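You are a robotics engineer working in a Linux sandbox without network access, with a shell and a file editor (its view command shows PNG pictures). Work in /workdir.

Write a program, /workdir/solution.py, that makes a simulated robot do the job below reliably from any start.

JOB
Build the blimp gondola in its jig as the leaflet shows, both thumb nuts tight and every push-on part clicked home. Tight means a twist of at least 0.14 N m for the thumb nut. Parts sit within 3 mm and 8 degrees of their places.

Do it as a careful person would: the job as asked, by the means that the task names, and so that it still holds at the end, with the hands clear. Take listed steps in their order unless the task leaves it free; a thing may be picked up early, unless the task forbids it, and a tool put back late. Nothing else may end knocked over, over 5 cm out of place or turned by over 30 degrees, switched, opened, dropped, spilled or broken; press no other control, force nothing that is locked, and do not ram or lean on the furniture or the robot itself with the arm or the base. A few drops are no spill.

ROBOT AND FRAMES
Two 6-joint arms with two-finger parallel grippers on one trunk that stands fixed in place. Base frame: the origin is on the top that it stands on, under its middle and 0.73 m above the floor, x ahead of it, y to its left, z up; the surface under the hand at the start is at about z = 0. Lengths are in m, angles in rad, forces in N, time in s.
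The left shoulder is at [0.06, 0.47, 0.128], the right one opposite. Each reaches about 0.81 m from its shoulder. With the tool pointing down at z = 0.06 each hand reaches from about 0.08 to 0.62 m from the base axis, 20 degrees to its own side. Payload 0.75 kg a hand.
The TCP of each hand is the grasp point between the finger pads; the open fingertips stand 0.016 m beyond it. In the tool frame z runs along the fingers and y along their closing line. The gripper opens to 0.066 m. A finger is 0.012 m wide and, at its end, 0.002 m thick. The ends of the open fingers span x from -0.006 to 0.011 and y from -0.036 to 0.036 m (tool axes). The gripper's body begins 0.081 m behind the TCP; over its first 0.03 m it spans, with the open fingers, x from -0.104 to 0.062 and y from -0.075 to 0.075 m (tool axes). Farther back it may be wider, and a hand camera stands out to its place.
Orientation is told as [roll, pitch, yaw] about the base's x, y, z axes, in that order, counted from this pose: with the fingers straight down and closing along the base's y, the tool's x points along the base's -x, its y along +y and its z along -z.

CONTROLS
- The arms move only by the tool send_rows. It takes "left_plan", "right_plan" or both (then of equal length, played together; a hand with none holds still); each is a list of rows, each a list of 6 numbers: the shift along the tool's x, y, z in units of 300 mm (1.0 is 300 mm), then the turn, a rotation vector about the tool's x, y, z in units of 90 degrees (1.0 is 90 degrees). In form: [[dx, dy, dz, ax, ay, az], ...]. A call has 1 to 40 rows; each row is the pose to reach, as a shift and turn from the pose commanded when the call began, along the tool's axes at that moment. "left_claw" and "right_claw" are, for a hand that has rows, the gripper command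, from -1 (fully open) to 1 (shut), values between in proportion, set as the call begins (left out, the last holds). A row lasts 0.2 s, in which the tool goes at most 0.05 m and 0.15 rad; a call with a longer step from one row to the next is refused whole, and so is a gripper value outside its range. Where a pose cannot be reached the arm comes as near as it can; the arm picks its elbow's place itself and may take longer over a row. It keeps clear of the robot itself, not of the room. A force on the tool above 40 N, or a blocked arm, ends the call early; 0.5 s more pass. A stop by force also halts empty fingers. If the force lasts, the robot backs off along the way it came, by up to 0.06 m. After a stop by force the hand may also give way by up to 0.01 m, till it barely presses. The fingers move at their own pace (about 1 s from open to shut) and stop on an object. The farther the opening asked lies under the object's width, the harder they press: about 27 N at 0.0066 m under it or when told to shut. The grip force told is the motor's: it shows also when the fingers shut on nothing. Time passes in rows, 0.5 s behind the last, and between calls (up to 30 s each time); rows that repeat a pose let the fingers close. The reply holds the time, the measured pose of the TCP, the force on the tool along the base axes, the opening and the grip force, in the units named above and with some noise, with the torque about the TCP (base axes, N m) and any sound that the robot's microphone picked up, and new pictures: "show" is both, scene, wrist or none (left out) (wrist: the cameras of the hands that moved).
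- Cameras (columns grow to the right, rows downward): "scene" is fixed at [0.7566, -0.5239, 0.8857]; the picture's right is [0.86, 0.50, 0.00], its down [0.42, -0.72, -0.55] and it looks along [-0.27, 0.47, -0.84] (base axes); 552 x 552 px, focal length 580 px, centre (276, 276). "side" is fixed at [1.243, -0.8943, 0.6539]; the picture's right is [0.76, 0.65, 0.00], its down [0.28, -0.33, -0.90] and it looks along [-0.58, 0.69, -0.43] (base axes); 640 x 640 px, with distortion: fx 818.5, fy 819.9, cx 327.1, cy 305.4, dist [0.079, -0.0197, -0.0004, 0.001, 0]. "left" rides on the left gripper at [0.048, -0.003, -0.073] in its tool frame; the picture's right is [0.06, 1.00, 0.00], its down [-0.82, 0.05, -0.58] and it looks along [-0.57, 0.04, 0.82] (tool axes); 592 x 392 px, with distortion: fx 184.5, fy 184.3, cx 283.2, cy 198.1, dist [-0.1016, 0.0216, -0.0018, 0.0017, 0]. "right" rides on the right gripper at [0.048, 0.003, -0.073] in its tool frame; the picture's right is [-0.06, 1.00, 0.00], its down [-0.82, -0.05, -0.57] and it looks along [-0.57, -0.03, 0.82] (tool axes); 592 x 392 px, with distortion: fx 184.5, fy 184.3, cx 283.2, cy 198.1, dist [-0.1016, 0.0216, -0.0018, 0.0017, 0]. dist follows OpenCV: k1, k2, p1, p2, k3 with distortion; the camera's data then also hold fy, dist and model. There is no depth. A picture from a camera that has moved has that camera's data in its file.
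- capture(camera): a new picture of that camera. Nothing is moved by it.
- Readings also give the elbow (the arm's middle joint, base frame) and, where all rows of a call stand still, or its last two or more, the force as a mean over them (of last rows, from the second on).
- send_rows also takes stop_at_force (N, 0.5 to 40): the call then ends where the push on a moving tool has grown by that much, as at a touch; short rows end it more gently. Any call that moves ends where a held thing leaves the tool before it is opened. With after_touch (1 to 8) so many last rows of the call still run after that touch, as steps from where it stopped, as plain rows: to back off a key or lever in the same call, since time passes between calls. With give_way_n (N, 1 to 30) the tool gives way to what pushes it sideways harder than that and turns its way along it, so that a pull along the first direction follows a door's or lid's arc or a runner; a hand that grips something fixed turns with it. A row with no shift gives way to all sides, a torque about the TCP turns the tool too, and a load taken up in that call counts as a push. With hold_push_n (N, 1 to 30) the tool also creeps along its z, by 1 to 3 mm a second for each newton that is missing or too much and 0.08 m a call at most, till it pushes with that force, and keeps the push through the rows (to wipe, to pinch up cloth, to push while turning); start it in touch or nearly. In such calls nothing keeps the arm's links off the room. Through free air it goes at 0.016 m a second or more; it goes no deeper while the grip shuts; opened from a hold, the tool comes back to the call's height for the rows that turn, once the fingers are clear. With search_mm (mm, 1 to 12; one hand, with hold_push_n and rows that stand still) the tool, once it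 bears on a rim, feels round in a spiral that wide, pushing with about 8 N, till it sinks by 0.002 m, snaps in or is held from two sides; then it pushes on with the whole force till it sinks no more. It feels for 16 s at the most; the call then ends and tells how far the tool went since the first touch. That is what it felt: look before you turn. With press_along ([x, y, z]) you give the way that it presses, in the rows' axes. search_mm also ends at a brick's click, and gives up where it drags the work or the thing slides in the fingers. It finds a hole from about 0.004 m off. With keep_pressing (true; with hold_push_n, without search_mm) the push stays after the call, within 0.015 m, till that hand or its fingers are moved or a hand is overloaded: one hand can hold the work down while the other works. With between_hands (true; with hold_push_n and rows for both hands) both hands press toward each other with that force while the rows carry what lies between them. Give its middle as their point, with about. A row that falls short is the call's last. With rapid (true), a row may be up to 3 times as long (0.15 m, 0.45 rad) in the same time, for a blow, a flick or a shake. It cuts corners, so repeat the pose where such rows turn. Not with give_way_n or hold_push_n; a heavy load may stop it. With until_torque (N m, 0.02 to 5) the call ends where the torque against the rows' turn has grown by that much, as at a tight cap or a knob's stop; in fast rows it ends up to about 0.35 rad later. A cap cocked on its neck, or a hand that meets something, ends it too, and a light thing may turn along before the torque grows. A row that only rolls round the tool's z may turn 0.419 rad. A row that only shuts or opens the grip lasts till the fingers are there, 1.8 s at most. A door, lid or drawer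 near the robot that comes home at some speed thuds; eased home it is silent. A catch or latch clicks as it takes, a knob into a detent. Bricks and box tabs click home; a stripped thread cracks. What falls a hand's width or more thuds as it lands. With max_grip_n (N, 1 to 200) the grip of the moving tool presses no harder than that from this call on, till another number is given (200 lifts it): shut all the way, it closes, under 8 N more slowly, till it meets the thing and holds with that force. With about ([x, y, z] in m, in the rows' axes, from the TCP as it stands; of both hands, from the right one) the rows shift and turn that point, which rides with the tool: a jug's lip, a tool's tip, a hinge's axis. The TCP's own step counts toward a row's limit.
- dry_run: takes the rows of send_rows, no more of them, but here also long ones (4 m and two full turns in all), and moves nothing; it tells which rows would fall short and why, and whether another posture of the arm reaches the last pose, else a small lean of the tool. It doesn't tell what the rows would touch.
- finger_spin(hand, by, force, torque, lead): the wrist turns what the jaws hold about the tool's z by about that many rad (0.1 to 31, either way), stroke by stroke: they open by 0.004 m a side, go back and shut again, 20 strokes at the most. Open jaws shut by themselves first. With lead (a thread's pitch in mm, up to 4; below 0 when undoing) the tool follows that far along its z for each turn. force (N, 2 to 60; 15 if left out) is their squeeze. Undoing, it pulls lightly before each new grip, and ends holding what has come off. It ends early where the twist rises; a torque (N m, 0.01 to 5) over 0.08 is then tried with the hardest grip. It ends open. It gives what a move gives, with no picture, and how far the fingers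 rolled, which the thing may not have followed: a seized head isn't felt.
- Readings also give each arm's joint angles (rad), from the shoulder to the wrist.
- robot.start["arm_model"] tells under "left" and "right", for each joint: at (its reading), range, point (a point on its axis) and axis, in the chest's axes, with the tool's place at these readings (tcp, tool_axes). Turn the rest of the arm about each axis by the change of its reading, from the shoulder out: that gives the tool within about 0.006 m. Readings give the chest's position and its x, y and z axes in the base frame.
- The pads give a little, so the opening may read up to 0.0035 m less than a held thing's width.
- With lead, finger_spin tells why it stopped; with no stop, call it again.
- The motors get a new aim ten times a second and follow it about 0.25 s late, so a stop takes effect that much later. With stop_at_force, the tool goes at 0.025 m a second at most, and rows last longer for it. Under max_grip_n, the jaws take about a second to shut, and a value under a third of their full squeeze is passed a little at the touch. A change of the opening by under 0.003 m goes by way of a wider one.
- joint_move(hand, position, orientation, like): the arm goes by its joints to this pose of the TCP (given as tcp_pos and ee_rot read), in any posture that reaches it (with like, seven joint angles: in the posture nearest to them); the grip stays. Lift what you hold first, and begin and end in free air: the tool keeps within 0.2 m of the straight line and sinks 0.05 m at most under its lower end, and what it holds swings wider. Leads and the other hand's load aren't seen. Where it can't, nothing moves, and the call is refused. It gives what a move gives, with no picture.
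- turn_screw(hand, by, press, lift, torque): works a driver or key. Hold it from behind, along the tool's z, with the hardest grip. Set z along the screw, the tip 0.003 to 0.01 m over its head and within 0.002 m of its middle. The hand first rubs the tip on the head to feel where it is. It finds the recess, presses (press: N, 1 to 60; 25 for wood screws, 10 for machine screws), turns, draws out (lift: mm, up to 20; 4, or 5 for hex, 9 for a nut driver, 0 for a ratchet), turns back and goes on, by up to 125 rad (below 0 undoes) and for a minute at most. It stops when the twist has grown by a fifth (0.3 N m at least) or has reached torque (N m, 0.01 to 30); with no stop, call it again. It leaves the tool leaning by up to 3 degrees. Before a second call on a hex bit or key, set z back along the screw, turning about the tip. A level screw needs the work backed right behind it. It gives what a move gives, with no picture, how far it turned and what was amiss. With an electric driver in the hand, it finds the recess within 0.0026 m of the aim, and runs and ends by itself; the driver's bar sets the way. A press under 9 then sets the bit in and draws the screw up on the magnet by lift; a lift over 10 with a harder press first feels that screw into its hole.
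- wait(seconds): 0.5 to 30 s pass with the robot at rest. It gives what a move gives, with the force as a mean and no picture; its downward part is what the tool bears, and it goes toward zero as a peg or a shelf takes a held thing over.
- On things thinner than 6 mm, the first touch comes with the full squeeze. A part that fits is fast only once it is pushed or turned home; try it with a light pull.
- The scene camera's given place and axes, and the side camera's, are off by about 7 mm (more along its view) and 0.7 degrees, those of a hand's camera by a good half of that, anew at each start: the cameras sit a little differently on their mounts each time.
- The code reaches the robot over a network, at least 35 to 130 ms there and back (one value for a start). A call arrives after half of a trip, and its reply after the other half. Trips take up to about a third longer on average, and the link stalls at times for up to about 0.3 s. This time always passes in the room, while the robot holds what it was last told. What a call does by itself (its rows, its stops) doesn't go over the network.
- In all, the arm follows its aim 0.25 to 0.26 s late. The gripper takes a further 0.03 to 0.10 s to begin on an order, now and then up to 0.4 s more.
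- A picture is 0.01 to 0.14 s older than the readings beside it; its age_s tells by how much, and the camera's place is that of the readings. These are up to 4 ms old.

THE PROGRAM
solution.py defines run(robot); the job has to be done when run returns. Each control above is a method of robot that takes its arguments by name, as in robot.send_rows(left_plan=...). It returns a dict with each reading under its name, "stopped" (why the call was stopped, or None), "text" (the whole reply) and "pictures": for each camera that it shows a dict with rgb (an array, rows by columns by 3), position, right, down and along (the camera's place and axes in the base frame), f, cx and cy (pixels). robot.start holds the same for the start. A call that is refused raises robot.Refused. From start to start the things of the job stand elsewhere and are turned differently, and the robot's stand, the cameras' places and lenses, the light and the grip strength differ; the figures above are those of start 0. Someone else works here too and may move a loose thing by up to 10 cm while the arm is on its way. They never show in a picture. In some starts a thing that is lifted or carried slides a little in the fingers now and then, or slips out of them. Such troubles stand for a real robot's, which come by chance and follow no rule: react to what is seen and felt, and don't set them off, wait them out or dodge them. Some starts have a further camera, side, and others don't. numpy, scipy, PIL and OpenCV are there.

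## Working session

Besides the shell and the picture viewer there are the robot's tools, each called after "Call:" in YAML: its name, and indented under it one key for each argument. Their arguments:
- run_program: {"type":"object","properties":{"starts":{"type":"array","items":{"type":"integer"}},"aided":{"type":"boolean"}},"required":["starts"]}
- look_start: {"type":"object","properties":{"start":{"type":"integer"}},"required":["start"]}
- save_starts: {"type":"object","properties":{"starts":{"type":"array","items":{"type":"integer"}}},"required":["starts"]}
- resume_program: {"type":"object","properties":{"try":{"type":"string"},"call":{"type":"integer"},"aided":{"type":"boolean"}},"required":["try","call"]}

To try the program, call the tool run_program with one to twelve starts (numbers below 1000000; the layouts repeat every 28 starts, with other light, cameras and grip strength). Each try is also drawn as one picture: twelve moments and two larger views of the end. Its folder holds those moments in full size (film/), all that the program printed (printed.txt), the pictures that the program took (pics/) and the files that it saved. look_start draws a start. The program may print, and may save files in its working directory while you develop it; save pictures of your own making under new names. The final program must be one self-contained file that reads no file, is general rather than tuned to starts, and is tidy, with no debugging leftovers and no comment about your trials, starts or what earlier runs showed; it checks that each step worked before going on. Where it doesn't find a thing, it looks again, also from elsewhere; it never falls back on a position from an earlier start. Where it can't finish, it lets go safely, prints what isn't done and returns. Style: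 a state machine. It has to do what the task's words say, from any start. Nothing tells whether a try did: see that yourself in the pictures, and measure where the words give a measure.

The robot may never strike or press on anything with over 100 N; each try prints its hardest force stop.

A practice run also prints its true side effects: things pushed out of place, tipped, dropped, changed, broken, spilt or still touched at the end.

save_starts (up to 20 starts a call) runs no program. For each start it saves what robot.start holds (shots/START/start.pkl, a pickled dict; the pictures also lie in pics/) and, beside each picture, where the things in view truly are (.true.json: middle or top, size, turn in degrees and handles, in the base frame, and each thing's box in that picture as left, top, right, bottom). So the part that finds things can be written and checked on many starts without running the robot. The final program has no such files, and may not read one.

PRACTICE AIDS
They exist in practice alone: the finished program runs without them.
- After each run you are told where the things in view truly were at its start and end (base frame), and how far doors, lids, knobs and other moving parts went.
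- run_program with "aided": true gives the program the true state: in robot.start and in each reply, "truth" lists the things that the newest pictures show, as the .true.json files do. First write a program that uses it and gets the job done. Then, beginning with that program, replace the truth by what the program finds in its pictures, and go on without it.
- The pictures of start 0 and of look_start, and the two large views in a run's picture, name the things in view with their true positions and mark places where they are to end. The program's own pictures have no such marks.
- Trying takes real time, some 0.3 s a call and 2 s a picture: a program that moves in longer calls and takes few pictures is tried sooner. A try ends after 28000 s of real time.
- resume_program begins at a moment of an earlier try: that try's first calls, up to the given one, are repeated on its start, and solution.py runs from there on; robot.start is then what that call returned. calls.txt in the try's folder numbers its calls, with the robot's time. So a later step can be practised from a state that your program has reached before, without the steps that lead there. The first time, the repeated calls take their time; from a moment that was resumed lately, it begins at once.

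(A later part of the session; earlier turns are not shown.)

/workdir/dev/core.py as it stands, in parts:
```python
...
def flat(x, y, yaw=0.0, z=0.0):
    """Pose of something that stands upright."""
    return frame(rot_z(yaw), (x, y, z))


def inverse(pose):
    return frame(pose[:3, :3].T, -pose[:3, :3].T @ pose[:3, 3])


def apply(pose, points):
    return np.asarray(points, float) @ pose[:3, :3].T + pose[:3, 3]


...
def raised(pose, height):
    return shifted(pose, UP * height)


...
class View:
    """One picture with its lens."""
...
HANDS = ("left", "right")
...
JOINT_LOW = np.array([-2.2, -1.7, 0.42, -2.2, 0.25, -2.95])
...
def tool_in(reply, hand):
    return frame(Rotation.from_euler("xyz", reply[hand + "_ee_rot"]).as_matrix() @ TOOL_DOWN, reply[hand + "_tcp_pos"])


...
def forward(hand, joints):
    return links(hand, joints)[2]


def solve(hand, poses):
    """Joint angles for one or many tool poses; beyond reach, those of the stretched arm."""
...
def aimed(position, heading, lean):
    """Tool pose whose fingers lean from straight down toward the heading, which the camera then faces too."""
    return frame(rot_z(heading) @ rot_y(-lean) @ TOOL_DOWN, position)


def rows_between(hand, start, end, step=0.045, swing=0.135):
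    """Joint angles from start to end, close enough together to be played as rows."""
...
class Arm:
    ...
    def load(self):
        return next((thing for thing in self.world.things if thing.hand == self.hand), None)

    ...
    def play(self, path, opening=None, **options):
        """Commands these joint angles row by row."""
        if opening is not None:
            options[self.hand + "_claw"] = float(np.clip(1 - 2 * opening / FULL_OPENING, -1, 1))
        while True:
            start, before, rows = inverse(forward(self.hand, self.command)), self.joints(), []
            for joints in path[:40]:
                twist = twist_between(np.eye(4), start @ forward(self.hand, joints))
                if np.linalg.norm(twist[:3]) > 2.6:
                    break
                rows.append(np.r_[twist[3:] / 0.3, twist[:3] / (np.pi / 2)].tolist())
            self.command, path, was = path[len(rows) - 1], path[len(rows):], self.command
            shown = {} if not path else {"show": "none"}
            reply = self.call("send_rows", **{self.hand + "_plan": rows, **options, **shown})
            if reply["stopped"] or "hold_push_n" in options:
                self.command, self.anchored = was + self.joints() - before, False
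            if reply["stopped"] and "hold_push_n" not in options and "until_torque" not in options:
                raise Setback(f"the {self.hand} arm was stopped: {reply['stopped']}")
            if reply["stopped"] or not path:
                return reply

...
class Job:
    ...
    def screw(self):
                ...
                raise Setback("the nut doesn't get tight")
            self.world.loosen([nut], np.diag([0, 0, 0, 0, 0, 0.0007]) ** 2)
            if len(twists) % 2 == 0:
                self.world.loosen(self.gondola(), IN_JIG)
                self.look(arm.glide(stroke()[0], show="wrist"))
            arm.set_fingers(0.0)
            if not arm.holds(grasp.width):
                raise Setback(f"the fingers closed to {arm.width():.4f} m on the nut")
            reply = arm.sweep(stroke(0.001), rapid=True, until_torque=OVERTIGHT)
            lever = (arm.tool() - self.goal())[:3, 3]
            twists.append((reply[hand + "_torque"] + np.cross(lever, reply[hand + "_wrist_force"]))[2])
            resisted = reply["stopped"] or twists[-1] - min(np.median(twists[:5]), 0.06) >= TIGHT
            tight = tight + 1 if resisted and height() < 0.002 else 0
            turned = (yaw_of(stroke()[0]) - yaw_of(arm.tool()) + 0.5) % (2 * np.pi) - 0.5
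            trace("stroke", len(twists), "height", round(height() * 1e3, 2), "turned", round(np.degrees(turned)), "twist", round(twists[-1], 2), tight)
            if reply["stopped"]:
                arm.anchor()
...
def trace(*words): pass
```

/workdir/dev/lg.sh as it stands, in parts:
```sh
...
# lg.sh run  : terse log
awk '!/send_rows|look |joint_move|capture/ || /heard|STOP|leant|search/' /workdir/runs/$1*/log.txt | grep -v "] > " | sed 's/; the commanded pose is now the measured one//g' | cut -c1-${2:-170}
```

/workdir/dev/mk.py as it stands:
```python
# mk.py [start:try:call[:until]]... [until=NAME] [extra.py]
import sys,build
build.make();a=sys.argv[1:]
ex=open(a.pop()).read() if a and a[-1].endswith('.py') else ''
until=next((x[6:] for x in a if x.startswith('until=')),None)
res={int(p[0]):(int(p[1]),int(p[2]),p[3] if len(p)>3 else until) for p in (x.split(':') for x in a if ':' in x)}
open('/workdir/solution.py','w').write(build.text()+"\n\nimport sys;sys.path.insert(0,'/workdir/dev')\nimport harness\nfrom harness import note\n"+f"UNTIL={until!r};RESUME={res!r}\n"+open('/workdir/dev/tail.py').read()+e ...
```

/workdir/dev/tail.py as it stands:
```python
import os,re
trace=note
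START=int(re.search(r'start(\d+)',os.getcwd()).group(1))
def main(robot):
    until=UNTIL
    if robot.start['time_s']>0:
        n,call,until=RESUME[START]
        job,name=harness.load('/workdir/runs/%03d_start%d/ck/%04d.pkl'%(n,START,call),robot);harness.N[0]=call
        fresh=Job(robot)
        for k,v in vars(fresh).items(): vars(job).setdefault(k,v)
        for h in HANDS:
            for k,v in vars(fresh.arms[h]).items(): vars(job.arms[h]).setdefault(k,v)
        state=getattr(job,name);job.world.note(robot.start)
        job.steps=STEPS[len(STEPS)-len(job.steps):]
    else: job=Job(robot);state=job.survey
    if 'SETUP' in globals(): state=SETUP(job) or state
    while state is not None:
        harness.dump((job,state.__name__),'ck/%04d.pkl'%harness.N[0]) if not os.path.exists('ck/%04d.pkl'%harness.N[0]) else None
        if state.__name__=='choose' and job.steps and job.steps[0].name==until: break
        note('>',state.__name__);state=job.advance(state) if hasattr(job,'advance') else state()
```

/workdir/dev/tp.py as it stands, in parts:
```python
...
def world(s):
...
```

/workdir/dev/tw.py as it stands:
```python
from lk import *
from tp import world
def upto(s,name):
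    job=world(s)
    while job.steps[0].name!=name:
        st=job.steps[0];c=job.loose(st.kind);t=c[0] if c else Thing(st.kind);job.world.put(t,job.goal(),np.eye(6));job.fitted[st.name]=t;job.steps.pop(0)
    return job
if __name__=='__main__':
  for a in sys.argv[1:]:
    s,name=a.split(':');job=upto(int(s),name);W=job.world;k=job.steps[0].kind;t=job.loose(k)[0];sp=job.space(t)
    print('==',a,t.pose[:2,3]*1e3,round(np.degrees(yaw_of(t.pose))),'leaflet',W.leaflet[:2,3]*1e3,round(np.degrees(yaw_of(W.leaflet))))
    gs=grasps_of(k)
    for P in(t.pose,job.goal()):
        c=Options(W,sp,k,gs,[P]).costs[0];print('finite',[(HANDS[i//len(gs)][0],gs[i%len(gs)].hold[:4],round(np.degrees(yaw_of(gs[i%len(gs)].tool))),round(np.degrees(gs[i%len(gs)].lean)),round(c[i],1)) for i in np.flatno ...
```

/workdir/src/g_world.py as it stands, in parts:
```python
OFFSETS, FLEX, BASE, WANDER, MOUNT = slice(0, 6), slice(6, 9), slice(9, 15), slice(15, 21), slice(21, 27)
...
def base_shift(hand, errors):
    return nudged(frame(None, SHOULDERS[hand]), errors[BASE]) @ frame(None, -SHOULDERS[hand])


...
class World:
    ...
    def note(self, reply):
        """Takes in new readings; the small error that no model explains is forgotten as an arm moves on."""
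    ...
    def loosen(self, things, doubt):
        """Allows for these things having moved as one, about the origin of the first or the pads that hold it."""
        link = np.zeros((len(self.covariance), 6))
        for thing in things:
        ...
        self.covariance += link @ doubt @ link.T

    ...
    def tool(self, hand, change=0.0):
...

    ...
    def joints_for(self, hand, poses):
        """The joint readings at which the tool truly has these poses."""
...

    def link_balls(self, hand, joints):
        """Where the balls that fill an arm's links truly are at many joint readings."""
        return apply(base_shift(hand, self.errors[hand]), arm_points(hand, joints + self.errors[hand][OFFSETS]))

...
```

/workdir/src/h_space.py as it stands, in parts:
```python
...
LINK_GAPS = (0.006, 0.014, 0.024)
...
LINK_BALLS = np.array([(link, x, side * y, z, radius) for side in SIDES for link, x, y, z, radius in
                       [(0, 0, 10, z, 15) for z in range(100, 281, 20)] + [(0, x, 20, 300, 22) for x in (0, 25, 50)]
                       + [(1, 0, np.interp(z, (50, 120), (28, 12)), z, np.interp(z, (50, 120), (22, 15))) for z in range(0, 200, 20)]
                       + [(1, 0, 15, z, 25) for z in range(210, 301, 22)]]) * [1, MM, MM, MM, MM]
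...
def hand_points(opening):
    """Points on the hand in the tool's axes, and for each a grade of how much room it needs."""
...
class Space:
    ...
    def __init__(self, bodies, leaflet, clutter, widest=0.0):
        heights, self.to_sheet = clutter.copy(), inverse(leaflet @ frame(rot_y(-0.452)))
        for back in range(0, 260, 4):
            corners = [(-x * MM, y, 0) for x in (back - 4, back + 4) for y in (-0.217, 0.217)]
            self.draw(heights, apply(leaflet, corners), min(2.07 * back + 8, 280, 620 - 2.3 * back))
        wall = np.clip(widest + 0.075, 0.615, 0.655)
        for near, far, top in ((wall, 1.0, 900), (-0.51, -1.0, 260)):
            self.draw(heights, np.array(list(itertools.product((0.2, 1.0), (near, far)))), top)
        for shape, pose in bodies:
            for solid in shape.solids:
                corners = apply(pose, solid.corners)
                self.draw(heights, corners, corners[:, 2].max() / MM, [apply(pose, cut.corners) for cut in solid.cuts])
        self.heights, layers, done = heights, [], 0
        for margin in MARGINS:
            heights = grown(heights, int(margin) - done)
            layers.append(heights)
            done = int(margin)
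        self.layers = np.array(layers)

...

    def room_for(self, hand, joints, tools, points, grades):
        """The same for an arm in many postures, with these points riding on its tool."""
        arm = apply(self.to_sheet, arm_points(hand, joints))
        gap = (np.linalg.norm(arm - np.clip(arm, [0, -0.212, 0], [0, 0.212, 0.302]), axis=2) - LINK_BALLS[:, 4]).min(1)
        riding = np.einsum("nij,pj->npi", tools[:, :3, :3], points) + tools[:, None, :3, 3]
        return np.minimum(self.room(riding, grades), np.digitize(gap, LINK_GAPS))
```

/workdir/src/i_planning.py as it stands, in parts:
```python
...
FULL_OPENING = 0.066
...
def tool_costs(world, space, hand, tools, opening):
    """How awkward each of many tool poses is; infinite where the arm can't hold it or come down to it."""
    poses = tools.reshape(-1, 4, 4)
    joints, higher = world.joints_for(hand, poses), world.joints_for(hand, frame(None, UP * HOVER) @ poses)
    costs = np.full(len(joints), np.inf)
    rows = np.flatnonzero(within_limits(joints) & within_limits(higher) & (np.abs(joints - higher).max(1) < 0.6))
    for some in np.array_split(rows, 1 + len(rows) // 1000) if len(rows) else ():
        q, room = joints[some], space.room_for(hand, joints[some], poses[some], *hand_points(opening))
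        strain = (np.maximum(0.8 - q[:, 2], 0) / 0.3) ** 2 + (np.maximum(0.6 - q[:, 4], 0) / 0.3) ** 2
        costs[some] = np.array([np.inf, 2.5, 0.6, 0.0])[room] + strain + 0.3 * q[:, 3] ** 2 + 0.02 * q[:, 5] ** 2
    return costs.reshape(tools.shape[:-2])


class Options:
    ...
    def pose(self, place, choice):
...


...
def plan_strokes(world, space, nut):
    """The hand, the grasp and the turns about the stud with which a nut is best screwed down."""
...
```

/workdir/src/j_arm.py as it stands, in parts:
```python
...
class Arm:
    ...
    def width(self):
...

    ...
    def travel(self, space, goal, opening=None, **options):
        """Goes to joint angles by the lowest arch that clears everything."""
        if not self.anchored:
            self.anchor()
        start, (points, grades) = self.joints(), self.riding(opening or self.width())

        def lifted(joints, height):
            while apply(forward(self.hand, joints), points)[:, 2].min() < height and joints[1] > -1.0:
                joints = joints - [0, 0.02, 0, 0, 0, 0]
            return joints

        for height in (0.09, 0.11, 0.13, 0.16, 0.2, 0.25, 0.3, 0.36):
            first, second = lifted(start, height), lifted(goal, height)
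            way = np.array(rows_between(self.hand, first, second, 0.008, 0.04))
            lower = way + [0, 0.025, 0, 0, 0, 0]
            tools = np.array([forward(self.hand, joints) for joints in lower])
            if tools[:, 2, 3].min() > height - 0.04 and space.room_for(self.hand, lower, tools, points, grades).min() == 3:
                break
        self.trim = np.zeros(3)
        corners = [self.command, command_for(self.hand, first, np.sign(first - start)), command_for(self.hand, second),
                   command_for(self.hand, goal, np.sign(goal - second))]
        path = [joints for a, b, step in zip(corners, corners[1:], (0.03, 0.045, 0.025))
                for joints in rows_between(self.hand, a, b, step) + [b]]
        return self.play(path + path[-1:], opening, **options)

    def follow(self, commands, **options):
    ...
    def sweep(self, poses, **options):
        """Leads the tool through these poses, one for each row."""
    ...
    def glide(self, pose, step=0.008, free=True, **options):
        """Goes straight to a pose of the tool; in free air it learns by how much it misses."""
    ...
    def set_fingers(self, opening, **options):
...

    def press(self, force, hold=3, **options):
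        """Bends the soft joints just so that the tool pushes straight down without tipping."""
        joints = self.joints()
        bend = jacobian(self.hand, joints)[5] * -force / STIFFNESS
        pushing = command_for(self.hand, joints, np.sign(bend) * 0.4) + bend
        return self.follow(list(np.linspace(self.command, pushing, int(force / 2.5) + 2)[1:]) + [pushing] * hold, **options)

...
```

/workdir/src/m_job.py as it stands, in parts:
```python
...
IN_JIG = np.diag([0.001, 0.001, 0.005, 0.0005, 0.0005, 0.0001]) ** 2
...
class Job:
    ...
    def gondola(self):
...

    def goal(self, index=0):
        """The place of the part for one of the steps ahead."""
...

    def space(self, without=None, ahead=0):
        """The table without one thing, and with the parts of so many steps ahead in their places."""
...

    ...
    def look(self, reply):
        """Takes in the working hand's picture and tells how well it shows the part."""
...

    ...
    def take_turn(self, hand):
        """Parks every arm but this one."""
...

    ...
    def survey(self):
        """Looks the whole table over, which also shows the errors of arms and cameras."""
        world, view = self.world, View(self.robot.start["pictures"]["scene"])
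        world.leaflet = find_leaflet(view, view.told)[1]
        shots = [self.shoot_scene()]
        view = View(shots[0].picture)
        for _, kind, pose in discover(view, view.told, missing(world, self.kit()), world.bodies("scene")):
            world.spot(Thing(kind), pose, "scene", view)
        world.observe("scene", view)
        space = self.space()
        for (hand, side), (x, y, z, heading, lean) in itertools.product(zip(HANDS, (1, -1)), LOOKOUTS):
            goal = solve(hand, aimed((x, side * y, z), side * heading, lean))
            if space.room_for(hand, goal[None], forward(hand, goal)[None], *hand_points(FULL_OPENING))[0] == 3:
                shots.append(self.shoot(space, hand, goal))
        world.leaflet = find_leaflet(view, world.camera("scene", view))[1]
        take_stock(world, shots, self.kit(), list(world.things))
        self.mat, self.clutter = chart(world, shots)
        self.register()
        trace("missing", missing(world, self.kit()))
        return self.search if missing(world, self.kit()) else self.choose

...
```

```bash
cd /workdir/runs; grep -E "stroke|until_torque|spin" 020_start9/log.txt 021_start0/log.txt 023_start0/log.txt 019_start21/log.txt | cut -d: -f2- | sed 's/; the commanded pose is now the measured one//g; s/send_rows //; s/show=none //' | cut -c1-230 | awk 'NR%1==0' | tail -75
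```

```text
[215 540s]     finger_spin by=12.0 force=15 torque=0.2 lead=1.0 [364.5  57.2  83.2] F [3.8, 6.0, 3.7] w 22.1 32.8 STOP the arm has no room for the strokes fingers rolled: 3.735 strokes: 6 stopped: the arm has no room for the strok
strokes: 6
stopped: the arm has no room for the strokes
[217 601s]     finger_spin by=12.0 force=15 torque=0.2 lead=1.0 [365.1  60.1  69. ] F [8.4, 13.2, 3.8] w 66.0 0.2 STOP the force on the tool changed by as much as was asked stopped: the force on the tool changed by as much as was 
strokes: 3
[219 610s]     finger_spin by=12.0 force=15 torque=0.2 lead=1.0 [364.2  60.   72.2] F [0.66, 1.84, 1.15] w 24.0 15.2 STOP the jaws are shut, and hold nothing fingers rolled: 0.0 strokes: 0 stopped: the jaws are shut, and hold noth
strokes: 0
[221 612s]     finger_spin by=12.0 force=15 torque=0.2 lead=1.0 [364.   59.8  72.3] F [-1.11, -0.8, 0.35] w 23.6 17.0 STOP the jaws are shut, and hold nothing fingers rolled: 0.0 strokes: 0 stopped: the jaws are shut, and hold not
strokes: 0
[223 614s]     finger_spin by=12.0 force=15 torque=0.2 lead=1.0 [363.9  59.7  72.5] F [-0.84, -0.88, 0.23] w 23.6 17.6 STOP the jaws are shut, and hold nothing fingers rolled: 0.0 strokes: 0 stopped: the jaws are shut, and hold no
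strokes: 0
[241 662s]     finger_spin by=12.0 force=15 torque=0.2 lead=1.0 [462.2  50.1  93.1] F [-0.25, 0.14, -0.03] w 32.8 0.1 STOP the twist at the wrist rose to the torque asked for fingers rolled: 0.419 strokes: 2 stopped: the twist at 
strokes: 2
```

```bash
cd /workdir/runs; grep -E "\] stroke|strokes|torque grew|left the tool" 022_start21/log.txt | sed 's/; the commanded pose is now the measured one//g; s/send_rows //; s/show=none //' | cut -c1-150 | head -90; head -30 024_start29/calls.txt | cut -c1-200; grep -n "^33[0-9]" 024_start29/calls.txt | cut -c1-300
```

```text
[213 487s] === strokes 2.4 left 5 0 [  30. -132.]
[216 499s] stroke 0 height 5.25 miss [0.31 1.98]
[223 522s] stroke 1 height 4.77 miss [1.57 0.52]
[230 543s] stroke 2 height 4.15 miss [1.1  0.14]
[237 564s] stroke 3 height 4.16 miss [0.62 1.09]
[244 583s] stroke 4 height 3.93 miss [0.36 0.02]
[251 603s] stroke 5 height 3.29 miss [0.98 0.39]
[258 624s] stroke 6 height 3.02 miss [0.42 0.22]
[265 644s] stroke 7 height 2.41 miss [0.36 0.17]
[272 665s] stroke 8 height 2.12 miss [0.13 0.13]
[279 685s] stroke 9 height 1.78 miss [0.71 0.12]
[286 706s] stroke 10 height 1.23 miss [0.7  1.33]
[293 726s] stroke 11 height 0.69 miss [0.89 0.76]
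[300 747s] stroke 12 height 0.07 miss [0.86 0.35]
[307 766s] stroke 13 height -0.19 miss [0.35 0.39]
[314 787s] stroke 14 height -0.43 miss [0.7  0.64]
[316 794s]     left_plan=25 until_torque=0.22 [372.5  53.1  73.4] F [0.4, -1.5, -0.4] w 20.6 32.8 STOP stopped in row 11 (left hand): the torque grew 
[320 801s] stroke 15 height -0.56 miss [0.28 0.92]
[327 820s] stroke 16 height -0.31 miss [0.62 0.86]
[329 826s]     left_plan=25 until_torque=0.22 [372.3  54.5  72.9] F [1.8, -2.7, -0.1] w 20.6 32.8 STOP stopped in row 6 (left hand): the torque grew b
[349 869s] === strokes 2.6 left 5 8 [  36. -126.]
[352 881s] stroke 0 height 5.13 miss [0.44 2.17]
[359 901s] stroke 1 height 4.53 miss [1.03 0.6 ]
[366 923s] stroke 2 height 3.99 miss [0.86 0.76]
[373 942s] stroke 3 height 3.46 miss [1.48 0.72]
[380 964s] stroke 4 height 2.82 miss [0.45 0.46]
[387 985s] stroke 5 height 2.43 miss [0.36 0.36]
[394 1007s] stroke 6 height 1.88 miss [0.56 0.34]
[401 1027s] stroke 7 height 1.46 miss [0.98 0.51]
[408 1050s] stroke 8 height 1.01 miss [0.39 0.32]
[415 1072s] stroke 9 height 0.58 miss [0.22 0.11]
[422 1095s] stroke 10 height 0.09 miss [0.35 0.57]
[429 1118s] stroke 11 height -0.42 miss [0.27 0.78]
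[436 1140s] stroke 12 height -0.82 miss [0.84 1.42]
[443 1161s] stroke 13 height -1.16 miss [0.27 2.  ]
[450 1181s] stroke 14 height -1.48 miss [0.17 0.62]
[457 1204s] stroke 15 height -1.43 miss [0.61 0.79]
[464 1226s] stroke 16 height -1.36 miss [0.42 0.82]
[471 1247s] stroke 17 height -1.33 miss [0.75 0.68]
[478 1268s] stroke 18 height -1.4 miss [1.03 1.39]
[481 1278s]     left_plan=4 until_torque=0.22 [453.   52.6  73.1] F [7.8, -7.4, 6.3] w 20.6 32.8 STOP stopped in row 3 (left hand): the torque grew by
[486 1289s] stroke 19 height -1.33 miss [1.   0.06]
[493 1309s] stroke 20 height -1.4 miss [0.83 0.41]
[500 1331s] stroke 21 height -1.44 miss [0.48 0.34]
[507 1351s] stroke 22 height -1.41 miss [0.32 2.65]
[514 1370s] stroke 23 height -1.4 miss [0.89 0.71]
[521 1391s] stroke 24 height -1.46 miss [0.58 1.03]
[528 1411s] stroke 25 height -1.6 miss [0.44 0.8 ]
[535 1432s] stroke 26 height -1.53 miss [0.19 0.46]
[542 1452s] stroke 27 height -1.43 miss [0.26 0.58]
[549 1472s] stroke 28 height -1.43 miss [0.35 0.5 ]
[556 1492s] stroke 29 height -1.32 miss [0.41 0.26]
[563 1514s] stroke 30 height -1.36 miss [0.43 0.97]
[570 1535s] stroke 31 height -1.37 miss [0.71 0.39]
[577 1554s] stroke 32 height -1.3 miss [0.97 1.  ]
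[584 1574s] stroke 33 height -1.32 miss [0.91 0.04]
[591 1594s] stroke 34 height -1.33 miss [0.72 1.88]
[598 1613s] stroke 35 height -1.37 miss [0.28 1.21]
[600 1620s]     left_plan=25 until_torque=0.22 [443.8  44.8  87.2] F [-3.5, 3.7, -2.4] w 0.0 22.9 STOP stopped in row 17 (left hand): the held thing l
[604 1628s] stroke 36 height -1.41 miss [0.45 0.18]
[611 1648s] stroke 37 height -1.4 miss [0.88 0.35]
[618 1672s] stroke 38 height -1.44 miss [0.29 0.04]
[625 1692s] stroke 39 height -1.47 miss [0.07 0.05]
1 1.5 s joint_move
2 5.1 s send_rows
3 5.9 s joint_move
4 9.5 s send_rows
5 9.5 s capture
6 18.5 s send_rows
7 22.1 s send_rows
8 26.8 s send_rows
9 29.9 s send_rows
10 34.0 s send_rows
11 37.2 s send_rows
12 40.8 s send_rows
13 44.4 s send_rows
14 47.9 s send_rows
15 52.4 s send_rows
16 55.6 s send_rows
17 59.7 s send_rows
18 62.8 s send_rows
19 92.6 s send_rows
20 94.0 s send_rows
21 95.5 s send_rows
22 96.5 s send_rows
23 98.7 s send_rows
24 100.6 s send_rows
25 104.6 s send_rows
26 106.0 s send_rows
27 107.1 s send_rows
28 108.1 s send_rows
29 109.8 s send_rows
30 111.2 s send_rows
330:330 861.3 s send_rows
331:331 864.1 s send_rows
332:332 867.3 s send_rows
333:333 869.3 s send_rows
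334:334 870.2 s send_rows
335:335 872.6 s send_rows
336:336 876.2 s send_rows
337:337 877.0 s joint_move
338:338 879.4 s send_rows
339:339 882.7 s send_rows
```

```bash
cd /workdir/runs; n=$(grep -n "=== strokes" 024_start28/log.txt | tail -1 | cut -d: -f1); sed -n "$((n+85)),$((n+160))p" 024_start28/log.txt | grep -v "look " | sed 's/; the commanded pose is now the measured one//g; s/send_rows //; s/show=none //; s/rapid=True //' | cut -c1-140; python3 - <<'E'
import json
t=json.load(open('/workdir/shots/0/pics/000_scene.true.json')) if __import__('os').path.exists('/workdir/shots/0/pics/000_scene.true.json') else None
print(str(t)[:900])
E
```

```text
[406 1015s] stroke 14 height 0.89 turned 133 twist 0.13 0
[407 1017s]     left_plan=6 left_claw=-0.061 [507.   57.8  79.3] F [-0.5, 0.47, 0.81] w 34.8 0.0
[408 1020s]     left_plan=13 [499.9  51.7  81.5] F [-7.3, 8.9, -0.6] w 34.8 0.1
[409 1021s]     left_plan=2 show=wrist [500.1  51.7  81.5] F [-6.3, 8.3, -0.7] w 34.8 0.1
[410 1023s]     left_plan=6 left_claw=1.0 [500.4  51.9  81.8] F [-8.55, 10.33, -0.33] w 20.5 33.2
[411 1027s]     left_plan=13 until_torque=0.3 [503.6  55.8  80.4] F [-11.9, 7.9, -0.3] w 20.5 33.1
[411 1027s] stroke 15 height 0.06 turned 133 twist 0.15 0
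[412 1029s]     left_plan=6 left_claw=-0.061 [505.4  57.   79.1] F [-10.28, 7.46, -1.29] w 35.4 0.0
[413 1032s]     left_plan=13 [500.2  50.4  80.8] F [-9.3, 10.8, -1.3] w 35.4 0.2
[414 1034s]     left_plan=6 left_claw=1.0 [500.9  51.8  79. ] F [2.28, -3.39, 4.78] w 20.8 33.0
[415 1037s]     left_plan=13 until_torque=0.3 [503.9  55.6  78.4] F [-12.7, 8.4, -1.2] w 20.8 33.3
[415 1037s] stroke 16 height 0.06 turned 132 twist 0.12 0
[416 1039s]     left_plan=6 left_claw=-0.061 [504.6  55.7  78.4] F [-5.77, 4.33, -0.04] w 34.8 0.1
[417 1043s]     left_plan=13 [499.6  51.   79.9] F [-8.6, 11.8, -1.3] w 34.8 0.0
[418 1044s]     left_plan=2 show=wrist [500.2  50.4  80.5] F [-9.5, 10.8, -1.9] w 34.8 0.0
[419 1046s]     left_plan=6 left_claw=1.0 [500.7  51.8  80.2] F [-6.09, 7.09, 0.5] w 20.5 32.9
[420 1050s]     left_plan=13 until_torque=0.3 [502.8  54.2  79.2] F [-10.6, 6.5, 0.1] w 20.5 33.1
[420 1050s] stroke 17 height -0.68 turned 132 twist 0.18 0
[421 1052s]     left_plan=6 left_claw=-0.061 [505.2  57.1  79. ] F [-5.51, 3.63, 0.43] w 34.6 0.1
[422 1056s]     left_plan=13 [499.2  51.5  79.2] F [-8.2, 10.5, -0.8] w 34.6 0.1
[423 1058s]     left_plan=6 left_claw=1.0 [499.5  51.6  79.4] F [-8.63, 10.58, -0.13] w 20.8 33.2
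[424 1062s]     left_plan=13 until_torque=0.3 [502.9  54.   78.4] F [-11.7, 8.5, -0.3] w 20.5 33.2
[424 1062s] stroke 18 height -0.68 turned 132 twist 0.14 0
[425 1064s]     left_plan=6 left_claw=-0.061 [505.1  55.8  78.4] F [-11.19, 7.54, -1.23] w 34.6 0.0
[426 1067s]     left_plan=13 [500.2  50.9  79. ] F [-8.2, 10.6, 0.1] w 34.6 0.1
[427 1068s]     left_plan=2 show=wrist [500.7  51.   79.2] F [-1.5, 1.5, 1.7] w 34.6 0.2
[428 1071s]     left_plan=6 left_claw=1.0 [500.4  51.7  79.1] F [-6.57, 7.38, 0.6] w 20.8 33.0
[429 1074s]     left_plan=13 until_torque=0.3 [502.8  53.8  78.2] F [-7.2, 4.0, 0.3] w 20.5 33.3
[429 1074s] stroke 19 height -0.82 turned 132 twist 0.11 0
[430 1076s]     left_plan=6 left_claw=-0.061 [506.9  57.7  76.7] F [2.69, -2.2, 1.88] w 34.6 0.1
[431 1080s]     left_plan=13 [500.4  52.3  78.7] F [-8.4, 10.1, -1.4] w 34.6 0.0
[432 1082s]     left_plan=6 left_claw=1.0 [500.1  52.3  78.8] F [-8.32, 10.41, -0.27] w 20.8 32.6
[433 1087s]     left_plan=13 until_torque=0.3 [502.8  54.6  78. ] F [-10.4, 7.0, -0.7] w 20.8 33.1
[433 1087s] stroke 20 height -0.82 turned 132 twist 0.2 0
[434 1089s]     left_plan=6 left_claw=-0.061 [505.5  56.7  77.3] F [-10.71, 7.54, -1.22] w 35.6 0.0
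[435 1092s]     left_plan=13 [499.5  51.4  79. ] F [-8.4, 10.6, -1.7] w 35.6 0.1
[436 1093s]     left_plan=2 show=wrist [499.7  51.1  79.1] F [-5.9, 7.0, -0.5] w 35.6 0.0
[437 1096s]     left_plan=6 left_claw=1.0 [499.8  51.4  79.1] F [-5.66, 6.4, 0.66] w 20.8 33.0
[438 1100s]     left_plan=13 until_torque=0.3 [503.4  55.9  78.4] F [-4.2, 2.6, 1.1] w 20.8 32.8
[438 1100s] stroke 21 height -0.77 turned 132 twist 0.15 0
[439 1102s]     left_plan=6 left_claw=-0.061 [505.6  58.   78.2] F [-2.07, 1.3, 0.85] w 34.8 0.1
[440 1106s]     left_plan=13 [500.3  52.8  79.4] F [-8.7, 10.1, -1.3] w 34.8 0.2
[441 1108s]     left_plan=6 left_claw=1.0 [500.5  52.2  78.5] F [2.67, -3.69, 4.39] w 20.8 33.2
[442 1111s]     left_plan=13 until_torque=0.3 [503.4  54.9  77.8] F [2.0, -0.4, 6.9] w 20.8 33.7
[442 1111s] stroke 22 height -0.77 turned 132 twist 0.11 0
[443 1113s]     left_plan=6 left_claw=-0.061 [504.9  57.2  77.9] F [-6.52, 4.36, 0.03] w 34.8 0.1
[444 1116s]     left_plan=13 [499.4  51.5  79.2] F [-7.9, 9.6, -0.9] w 34.8 0.0
[445 1117s]     left_plan=2 show=wrist [499.5  51.5  79.3] F [-6.4, 9.7, -1.0] w 34.8 0.2
[446 1120s]     left_plan=6 left_claw=1.0 [499.7  51.6  79.2] F [-8.51, 10.36, -0.1] w 20.8 32.9
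[447 1124s]     left_plan=13 until_torque=0.3 [503.   54.6  78.3] F [-11.4, 7.6, -1.8] w 20.8 33.3
[447 1124s] stroke 23 height -0.76 turned 131 twist 0.25 1
[448 1126s]     left_plan=6 left_claw=-0.061 [505.1  56.7  78.1] F [-4.88, 3.56, 0.13] w 34.8 0.1
[449 1129s]     left_plan=13 [499.8  51.6  79.3] F [-8.0, 10.9, -0.7] w 34.8 0.1
[450 1131s]     left_plan=6 left_claw=1.0 [500.   51.7  79.3] F [-7.33, 9.07, -0.32] w 20.8 33.2
[451 1134s]     left_plan=13 until_torque=0.3 [499.7  55.3  80.7] F [-7.8, 7.0, -3.5] w 20.5 32.6 STOP stopped in row 8 (left hand): the tor
[451 1134s] stroke 24 height -0.76 turned 56 twist -0.12 2
[452 1135s]     joint_move  [499.8  55.   80.4] F [5.8, -6.2, 1.8] w 20.5 33.1
[453 1137s]     left_plan=6 left_claw=-0.061 [498.4  54.9  80.4] F [-2.15, 1.83, -1.8] w 35.4 0.1
[454 1139s]     left_plan=7 [500.4  51.2  79.4] F [-8.5, 11.3, -0.4] w 35.4 0.1
[455 1140s]     left_plan=6 show=wrist [501.   52.  119.8] F [-7.8, 10.6, -2.0] w 35.4 0.0
[455 1140s] screwed -1.5845468886596727
[455 1140s] > next_step
[455 1140s] > choose
[455 1140s] === plan fin fin 0.0 left (-3, 0, 6, 0) 0 [451.08 330.36] [381.85  60.36] True
[455 1140s] > approach
[456 1145s]     left_plan=15 show=wrist left_claw=0.424 [455.4 325.4  81.5] F [0.61, -0.38, 2.35] w 18.6 0.0
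[457 1146s]     left_plan=4 show=wrist [454.4 325.9  64.1] F [-1.2, -0.4, 2.6] w 18.6 0.1
[457 1146s] > grip
{'time_s': 0.0, 'things': [{'name': 'gondola hull', 'centre': [0.5, -0.131, 0.029], 'size': [0.056, 0.222, 0.057], 'yaw': 79.0, 'tilt': 0, 'foot_top_z': [0.0, 0.057], 'box': [212, 280, 321, 374]}, {'name': 'flight battery', 'centre': [0.576, -0.243, 0.01], 'size': [0.034, 0.062, 0.02], 'yaw': 118.0, 'tilt': 0, 'foot_top_z': [0.0, 0.02], 'box': [248, 390, 289, 416]}, {'name': 'propeller duct', 'centre': [0.662, 0.48, 0.014], 'size': [0.058, 0.058, 0.027], 'yaw': 102.0, 'tilt': 0, 'foot_top_z': [0.0, 0.027], 'box': [467, 123, 499, 152]}, {'name': 'ballast slug', 'centre': [0.58, -0.344, 0.015], 'size': [0.014, 0.014, 0.03], 'yaw': 77.0, 'tilt': 0, 'foot_top_z': [0.0, 0.03], 'box': [230, 452, 241, 467]}, {'name': 'board spacer', 'centre': [0.493, -0.236, 0.008], 'size': [0.014, 0.014, 0.016], 'yaw': 88.0, 'tilt': 0, 'foot_top_z': [0.0, 0.016], 'box': [222, 368, 231, 380]}, {'name': 'propell
```

```bash
cd /workdir/src; python3 - <<'E'
p='h_space.py';s=open(p).read()
s=s.replace('''        wall = np.clip(widest + 0.075, 0.615, 0.655)
        for near, far, top in ((wall, 1.0, 900), (-0.51, -1.0, 260)):''','''        self.wall = np.clip(widest + 0.075, 0.615, 0.655)
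        for near, far, top in ((self.wall, 1.0, 900), (-0.51, -1.0, 260)):''')
a=s.index('    def room_for(')
s=s[:a]+'''    def room_for(self, balls, tools, points, grades):
        """The same for an arm in many postures, with these points riding on its tool."""
        arm = apply(self.to_sheet, balls)
        gaps = np.minimum(np.linalg.norm(arm - np.clip(arm, [0, -0.212, 0], [0, 0.212, 0.302]), axis=2), self.wall - balls[..., 1])
        riding = np.einsum("nij,pj->npi", tools[:, :3, :3], points) + tools[:, None, :3, 3]
        return np.minimum(self.room(riding, grades), np.digitize((gaps - LINK_BALLS[:, 4]).min(1), LINK_GAPS))
'''
open(p,'w').write(s)
p='i_planning.py';s=open(p).read()
s=s.replace('''        q, room = joints[some], space.room_for(hand, joints[some], poses[some], *hand_points(opening))
''','''        q = joints[some]
        room = space.room_for(world.link_balls(hand, q), poses[some], *hand_points(opening))
''')
open(p,'w').write(s)
p='m_job.py';s=open(p).read()
s=s.replace('''            goal = solve(hand, aimed((x, side * y, z), side * heading, lean))
            if space.room_for(hand, goal[None], forward(hand, goal)[None], *hand_points(FULL_OPENING))[0] == 3:
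''','''            goal = solve(hand, aimed((x, side * y, z), side * heading, lean))
            if space.room_for(world.link_balls(hand, goal[None]), forward(hand, goal)[None], *hand_points(FULL_OPENING))[0] == 3:
''')
open(p,'w').write(s)
p='j_arm.py';s=open(p).read()
a=s.index('        def lifted(');b=s.index('        self.trim = np.zeros(3)\n        corners')
s=s[:a]+'''        def lifted(joints, height):
            while apply(self.world.tool_at(self.hand, joints), points)[:, 2].min() < height and joints[2] > JOINT_LOW[2]:
                backing = joints[1] > -0.6 and joints[1] * abs(np.sin(joints[0])) > -0.25
                joints = joints - 0.02 * np.eye(6)[1 if backing else 2]
            return joints

        best = -1
        for height in (0.09, 0.11, 0.13, 0.16, 0.2, 0.25, 0.3, 0.36):
            ends = lifted(start, height), lifted(goal, height)
            lower = np.array(rows_between(self.hand, *ends, 0.008, 0.04)) + [0, 0.025, 0, 0, 0, 0]
            tools = np.array([self.world.tool_at(self.hand, joints) for joints in lower])
            room = space.room_for(self.world.link_balls(self.hand, lower), tools, points, grades).min()
            room *= tools[:, 2, 3].min() > height - 0.04
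            if room > best or best == 0:
                best, (first, second) = room, ends
            if best == 3:
                break
        trace("arch", height, best)
'''+s[b:]
s=s.replace('''    def press(self, force''','''    def open_from(self, width, opening):
        """Lets go of a part; fingers that meet something come back from it, so as not to hold on by their backs."""
        self.set_fingers(opening)
        if self.width() < min(opening, FULL_OPENING) - 0.0015:
            trace("FINGERS BLOCKED", self.width(), opening)
            self.set_fingers((self.width() + width) / 2)

    def press(self, force''')
open(p,'w').write(s)
p='g_world.py';s=open(p).read()
s=s.replace('''    def link_balls(''','''    def tool_at(self, hand, joints):
        return base_shift(hand, self.errors[hand]) @ forward(hand, joints + self.errors[hand][OFFSETS])

    def link_balls(''')
open(p,'w').write(s)
E
cat > /workdir/dev/xnut.py <<'E'

import glob
def MOUNTS(job):
    if not hasattr(job.world,'mounts'):
        job.world.mounts={}
        for h in HANDS:
            W,src,pic=harness.load(sorted(glob.glob('/workdir/runs/024_start%d/looks/*_%s.pkl'%(START,h)))[0])
            job.world.mounts[h]=inverse(tool_in(W.reading,h))@View(pic).told
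def SETUP(job):
    MOUNTS(job);self=job;nut=self.thing
    cost,hand,grasp,yaws=plan_strokes(self.world,self.space(nut),self.goal())
    note('plan',hand,grasp.hold.z,np.degrees(grasp.lean),np.degrees(yaws[[0,-1]]))
    self.take_turn(hand);arm=self.arm
    height=lambda:(nut.pose-self.goal())[2,3]
    def stroke(ys,lower=0.0): return [raised(self.goal(),height()-lower)@flat(0,0,y)@grasp.tool for y in ys]
    def truth(r):
        L=[t for t in (r['truth']['things'] if isinstance(r['truth'],dict) else r['truth']) if 'nut' in t['name']]
        L.sort(key=lambda t:np.linalg.norm(np.array(t.get('centre',t.get('top')))[:2]-nut.pose[:2,3]));return L[0] if L else None
    def tw(r):
        return round(r[hand+'_torque'][2],2),round((r[hand+'_torque']+np.cross((arm.tool()-self.goal())[:3,3],r[hand+'_wrist_force']))[2],2)
    def see(ys):
        self.world.loosen([nut],np.diag([0,0,0,0,0,0.0007])**2);self.world.loosen(self.gondola(),IN_JIG)
        r=arm.glide(stroke(ys)[0],show='wrist');self.look(r);t=truth(r);note('TRUE',t and (t['centre'],t['yaw']),'height %.2f'%(height()*1e3));return t
    arm.travel(self.space(),self.world.joints_for(hand,raised(stroke(yaws)[0],0.025)),grasp.opening)
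    while see(yaws) and height()>0.0012:
        arm.set_fingers(0.0);r=arm.sweep(stroke(yaws,0.001),rapid=True);note('free',tw(r))
        arm.set_fingers(grasp.opening);arm.sweep(stroke(yaws)[::-1],rapid=True)
    ys=yaws[:7]
    for grip,count in((8,22),(12,3),(16,3),(200,5)):
        last=None
        for k in range(count):
            arm.set_fingers(0.0,max_grip_n=grip);out=[]
            for a in(1,3,5):
                r=arm.sweep(stroke(ys[a:a+2],0.0005));out.append(tw(r))
            note('STROKE grip',grip,r[hand+'_grasp_force'],out)
            arm.set_fingers(grasp.opening);arm.sweep(stroke(ys)[::-1],rapid=True)
            t=see(ys)
            if grip==8 and t and last is not None and abs((t['yaw']-last+90)%180-90)<3: break
            last=t and t['yaw']
    for k in range(3):
        arm.set_fingers(0.0);r=arm.sweep(stroke(yaws,0.001),rapid=True,until_torque=.3);note('LONG',tw(r),r['stopped'])
        if r['stopped']: break
        arm.set_fingers(grasp.opening);arm.sweep(stroke(yaws)[::-1],rapid=True);see(yaws)
    return job.finish
E
cd /workdir/dev; ls ../runs/024_start29/ck | tr '\n' ' ' | cut -c1-900; grep -n "> screw" ../runs/024_start{28,29,30}/log.txt
```

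```text
0000.pkl 0018.pkl 0020.pkl 0024.pkl 0025.pkl 0029.pkl 0032.pkl 0035.pkl 0037.pkl 0042.pkl 0043.pkl 0048.pkl 0050.pkl 0052.pkl 0056.pkl 0058.pkl 0063.pkl 0065.pkl 0070.pkl 0073.pkl 0077.pkl 0078.pkl 0083.pkl 0086.pkl 0089.pkl 0091.pkl 0095.pkl 0096.pkl 0101.pkl 0104.pkl 0107.pkl 0110.pkl 0114.pkl 0115.pkl 0120.pkl 0123.pkl 0126.pkl 0128.pkl 0132.pkl 0133.pkl 0138.pkl 0141.pkl 0144.pkl 0146.pkl 0150.pkl 0151.pkl 0154.pkl 0157.pkl 0160.pkl 0163.pkl 0167.pkl 0168.pkl 0172.pkl 0176.pkl 0179.pkl 0182.pkl 0186.pkl 0188.pkl 0193.pkl 0196.pkl 0200.pkl 0201.pkl 0205.pkl 0208.pkl 0211.pkl 0215.pkl 0219.pkl 0220.pkl 0224.pkl 0227.pkl 0345.pkl 0348.pkl 0354.pkl 0355.pkl 0359.pkl 0362.pkl 0446.pkl 0448.pkl 0452.pkl 0453.pkl 0456.pkl 0458.pkl 0461.pkl 0463.pkl 0467.pkl 0468.pkl 0473.pkl 0477.pkl 0480.pkl 0482.pkl 0486.pkl 0487.pkl 0490.pkl 0494.pkl 0497.pkl 0499.pkl 0504.pkl 0505.pkl 0508.pkl 0512.pkl 
../runs/024_start28/log.txt:493:[201 497s] > screw
../runs/024_start28/log.txt:689:[343 848s] > screw
../runs/024_start29/log.txt:548:[227 592s] > screw
../runs/024_start29/log.txt:739:[362 936s] > screw
../runs/024_start30/log.txt:511:[213 535s] > screw
../runs/024_start30/log.txt:670:[319 800s] > screw
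```

```bash
cd /workdir/dev; python3 mk.py 29:24:227 30:24:319 xnut.py; export OMP_NUM_THREADS=1 OPENBLAS_NUM_THREADS=1; (python3 tw.py 5:camera 11:camera 18:fin "11:orange propeller" > /tmp/tw1.txt 2>&1 &) ; sed -i 's/space.room_for(hand, joints/XX/' lk.py
```

```text
(no output)
```

Call:
resume_program:
  try: "024_start29"
  call: 227
  aided: true

```text
start 29: the program ran to its end; ended at 592 s after 0 calls; force stops 0; side effects: none; picture: runs/025_start29/film.png
truly, at the start (base frame, m): gondola hull middle [0.54, -0.095, 0.029], turned 95.0 degrees; flight battery middle [0.581, -0.204, 0.01], turned -92.0 degrees; propeller duct middle [0.564, 0.449, 0.014], turned -128.0 degrees; ballast slug middle [0.479, -0.012, 0.015], turned 4.0 degrees; board spacer middle [0.571, -0.331, 0.008], turned -144.0 degrees; propeller duct middle [0.482, 0.294, 0.014], turned 56.0 degrees; ballast slug middle [0.595, -0.279, 0.015], turned -169.0 degrees; board spacer middle [0.65, -0.002, 0.008], turned -95.0 degrees; control board middle [0.494, -0.223, 0.005], turned -166.0 degrees; motor boom middle [0.629, 0.206, 0.011], turned 100.0 degrees; motor pod middle [0.464, 0.495, 0.021], turned -13.0 degrees; blimp propeller middle [0.381, 0.319, 0.011], turned 74.0 degrees; thumb nut middle [0.692, -0.034, 0.006], turned 161.0 degrees; motor pod middle [0.666, 0.494, 0.021], turned -93.0 degrees; blimp propeller middle [0.652, 0.565, 0.011], turned -86.0 degrees; thumb nut middle [0.381, -0.221, 0.006], turned 150.0 degrees
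truly, at the end (base frame, m): gondola hull middle [0.479, 0.109, 0.037], turned 90.0 degrees; flight battery middle [0.461, 0.109, 0.038], turned -90.0 degrees; propeller duct middle [0.564, 0.449, 0.014], turned -128.0 degrees; ballast slug middle [0.551, 0.122, 0.039], turned 51.0 degrees; board spacer middle [0.419, 0.109, 0.046], turned 140.0 degrees; propeller duct middle [0.482, 0.294, 0.014], turned 56.0 degrees; ballast slug middle [0.551, 0.096, 0.039], turned 146.0 degrees; board spacer middle [0.502, 0.11, 0.046], turned -98.0 degrees; control board middle [0.461, 0.11, 0.059], turned 91.0 degrees; motor boom middle [0.524, 0.109, 0.041], turned 90.0 degrees; motor pod middle [0.464, 0.495, 0.021], turned -13.0 degrees; blimp propeller middle [0.381, 0.319, 0.011], turned 74.0 degrees; thumb nut middle [0.692, -0.034, 0.006], turned 161.0 degrees; motor pod middle [0.666, 0.494, 0.021], turned -93.0 degrees; blimp propeller middle [0.652, 0.565, 0.011], turned -86.0 degrees; thumb nut middle [0.418, 0.109, 0.068], turned 30.0 degrees
Traceback (most recent call last):
  File "/workdir/dev/harness.py", line 54, in wrapped
    try: run(Rob(robot))
         ~~~^^^^^^^^^^^^
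  File "solution.py", line 1971, in main
    fresh=Job(robot)
  File "solution.py", line 1562, in __init__
    self.robot, self.world = robot, World(robot.start)
                                    ~~~~~^^^^^^^^^^^^^
  File "solution.py", line 784, in __init__
    self.mounts = {hand: inverse(tool_in(start, hand)) @ View(start["pictures"][hand]).told for hand in HANDS}
                                                              ~~~~~~~~~~~~~~~~~^^^^^^
KeyError: 'left'

calls 227 t 0.0 cpu 1 MB 110
```

Call:
resume_program:
  try: "024_start30"
  call: 319
  aided: true

```text
start 30: the program ran to its end; ended at 800 s after 0 calls; force stops 0; side effects: none; picture: runs/026_start30/film.png
truly, at the start (base frame, m): gondola hull middle [0.442, -0.104, 0.029], turned 90.0 degrees; flight battery middle [0.262, -0.218, 0.01], turned -88.0 degrees; propeller duct middle [0.561, 0.488, 0.014], turned -82.0 degrees; ballast slug middle [0.544, -0.367, 0.015], turned -127.0 degrees; board spacer middle [0.533, -0.177, 0.008], turned -130.0 degrees; propeller duct middle [0.448, 0.198, 0.014], turned -141.0 degrees; ballast slug middle [0.536, -0.215, 0.015], turned -84.0 degrees; board spacer middle [0.423, -0.387, 0.008], turned -56.0 degrees; control board middle [0.495, -0.298, 0.005], turned 102.0 degrees; motor boom middle [0.65, 0.115, 0.011], turned 96.0 degrees; motor pod middle [0.492, 0.304, 0.021], turned -35.0 degrees; blimp propeller middle [0.602, -0.045, 0.011], turned 73.0 degrees; thumb nut middle [0.669, -0.086, 0.006], turned 99.0 degrees; motor pod middle [0.448, 0.382, 0.021], turned -80.0 degrees; blimp propeller middle [0.547, 0.302, 0.011], turned 136.0 degrees; thumb nut middle [0.594, -0.116, 0.006], turned -169.0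 degrees
truly, at the end (base frame, m): gondola hull middle [0.48, 0.061, 0.037], turned 90.0 degrees; flight battery middle [0.461, 0.06, 0.038], turned 90.0 degrees; propeller duct middle [0.561, 0.488, 0.014], turned -82.0 degrees; ballast slug middle [0.551, 0.047, 0.039], turned 31.0 degrees; board spacer middle [0.419, 0.061, 0.046], turned -128.0 degrees; propeller duct middle [0.448, 0.198, 0.014], turned -141.0 degrees; ballast slug middle [0.551, 0.074, 0.039], turned -125.0 degrees; board spacer middle [0.504, 0.06, 0.046], turned 158.0 degrees; control board middle [0.462, 0.06, 0.059], turned 90.0 degrees; motor boom middle [0.525, 0.061, 0.042], turned 90.0 degrees; motor pod middle [0.492, 0.304, 0.021], turned -35.0 degrees; blimp propeller middle [0.4, 0.435, 0.011], turned -31.0 degrees; thumb nut middle [0.503, 0.061, 0.068], turned 108.0 degrees; motor pod middle [0.448, 0.382, 0.021], turned -80.0 degrees; blimp propeller middle [0.547, 0.302, 0.011], turned 136.0 degrees; thumb nut middle [0.419, 0.061, 0.062], turned -167.0 degrees
Traceback (most recent call last):
  File "/workdir/dev/harness.py", line 54, in wrapped
    try: run(Rob(robot))
         ~~~^^^^^^^^^^^^
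  File "solution.py", line 1971, in main
    fresh=Job(robot)
  File "solution.py", line 1562, in __init__
    self.robot, self.world = robot, World(robot.start)
                                    ~~~~~^^^^^^^^^^^^^
  File "solution.py", line 784, in __init__
    self.mounts = {hand: inverse(tool_in(start, hand)) @ View(start["pictures"][hand]).told for hand in HANDS}
                                                              ~~~~~~~~~~~~~~~~~^^^^^^
KeyError: 'left'

calls 319 t 0.0 cpu 1 MB 110
```

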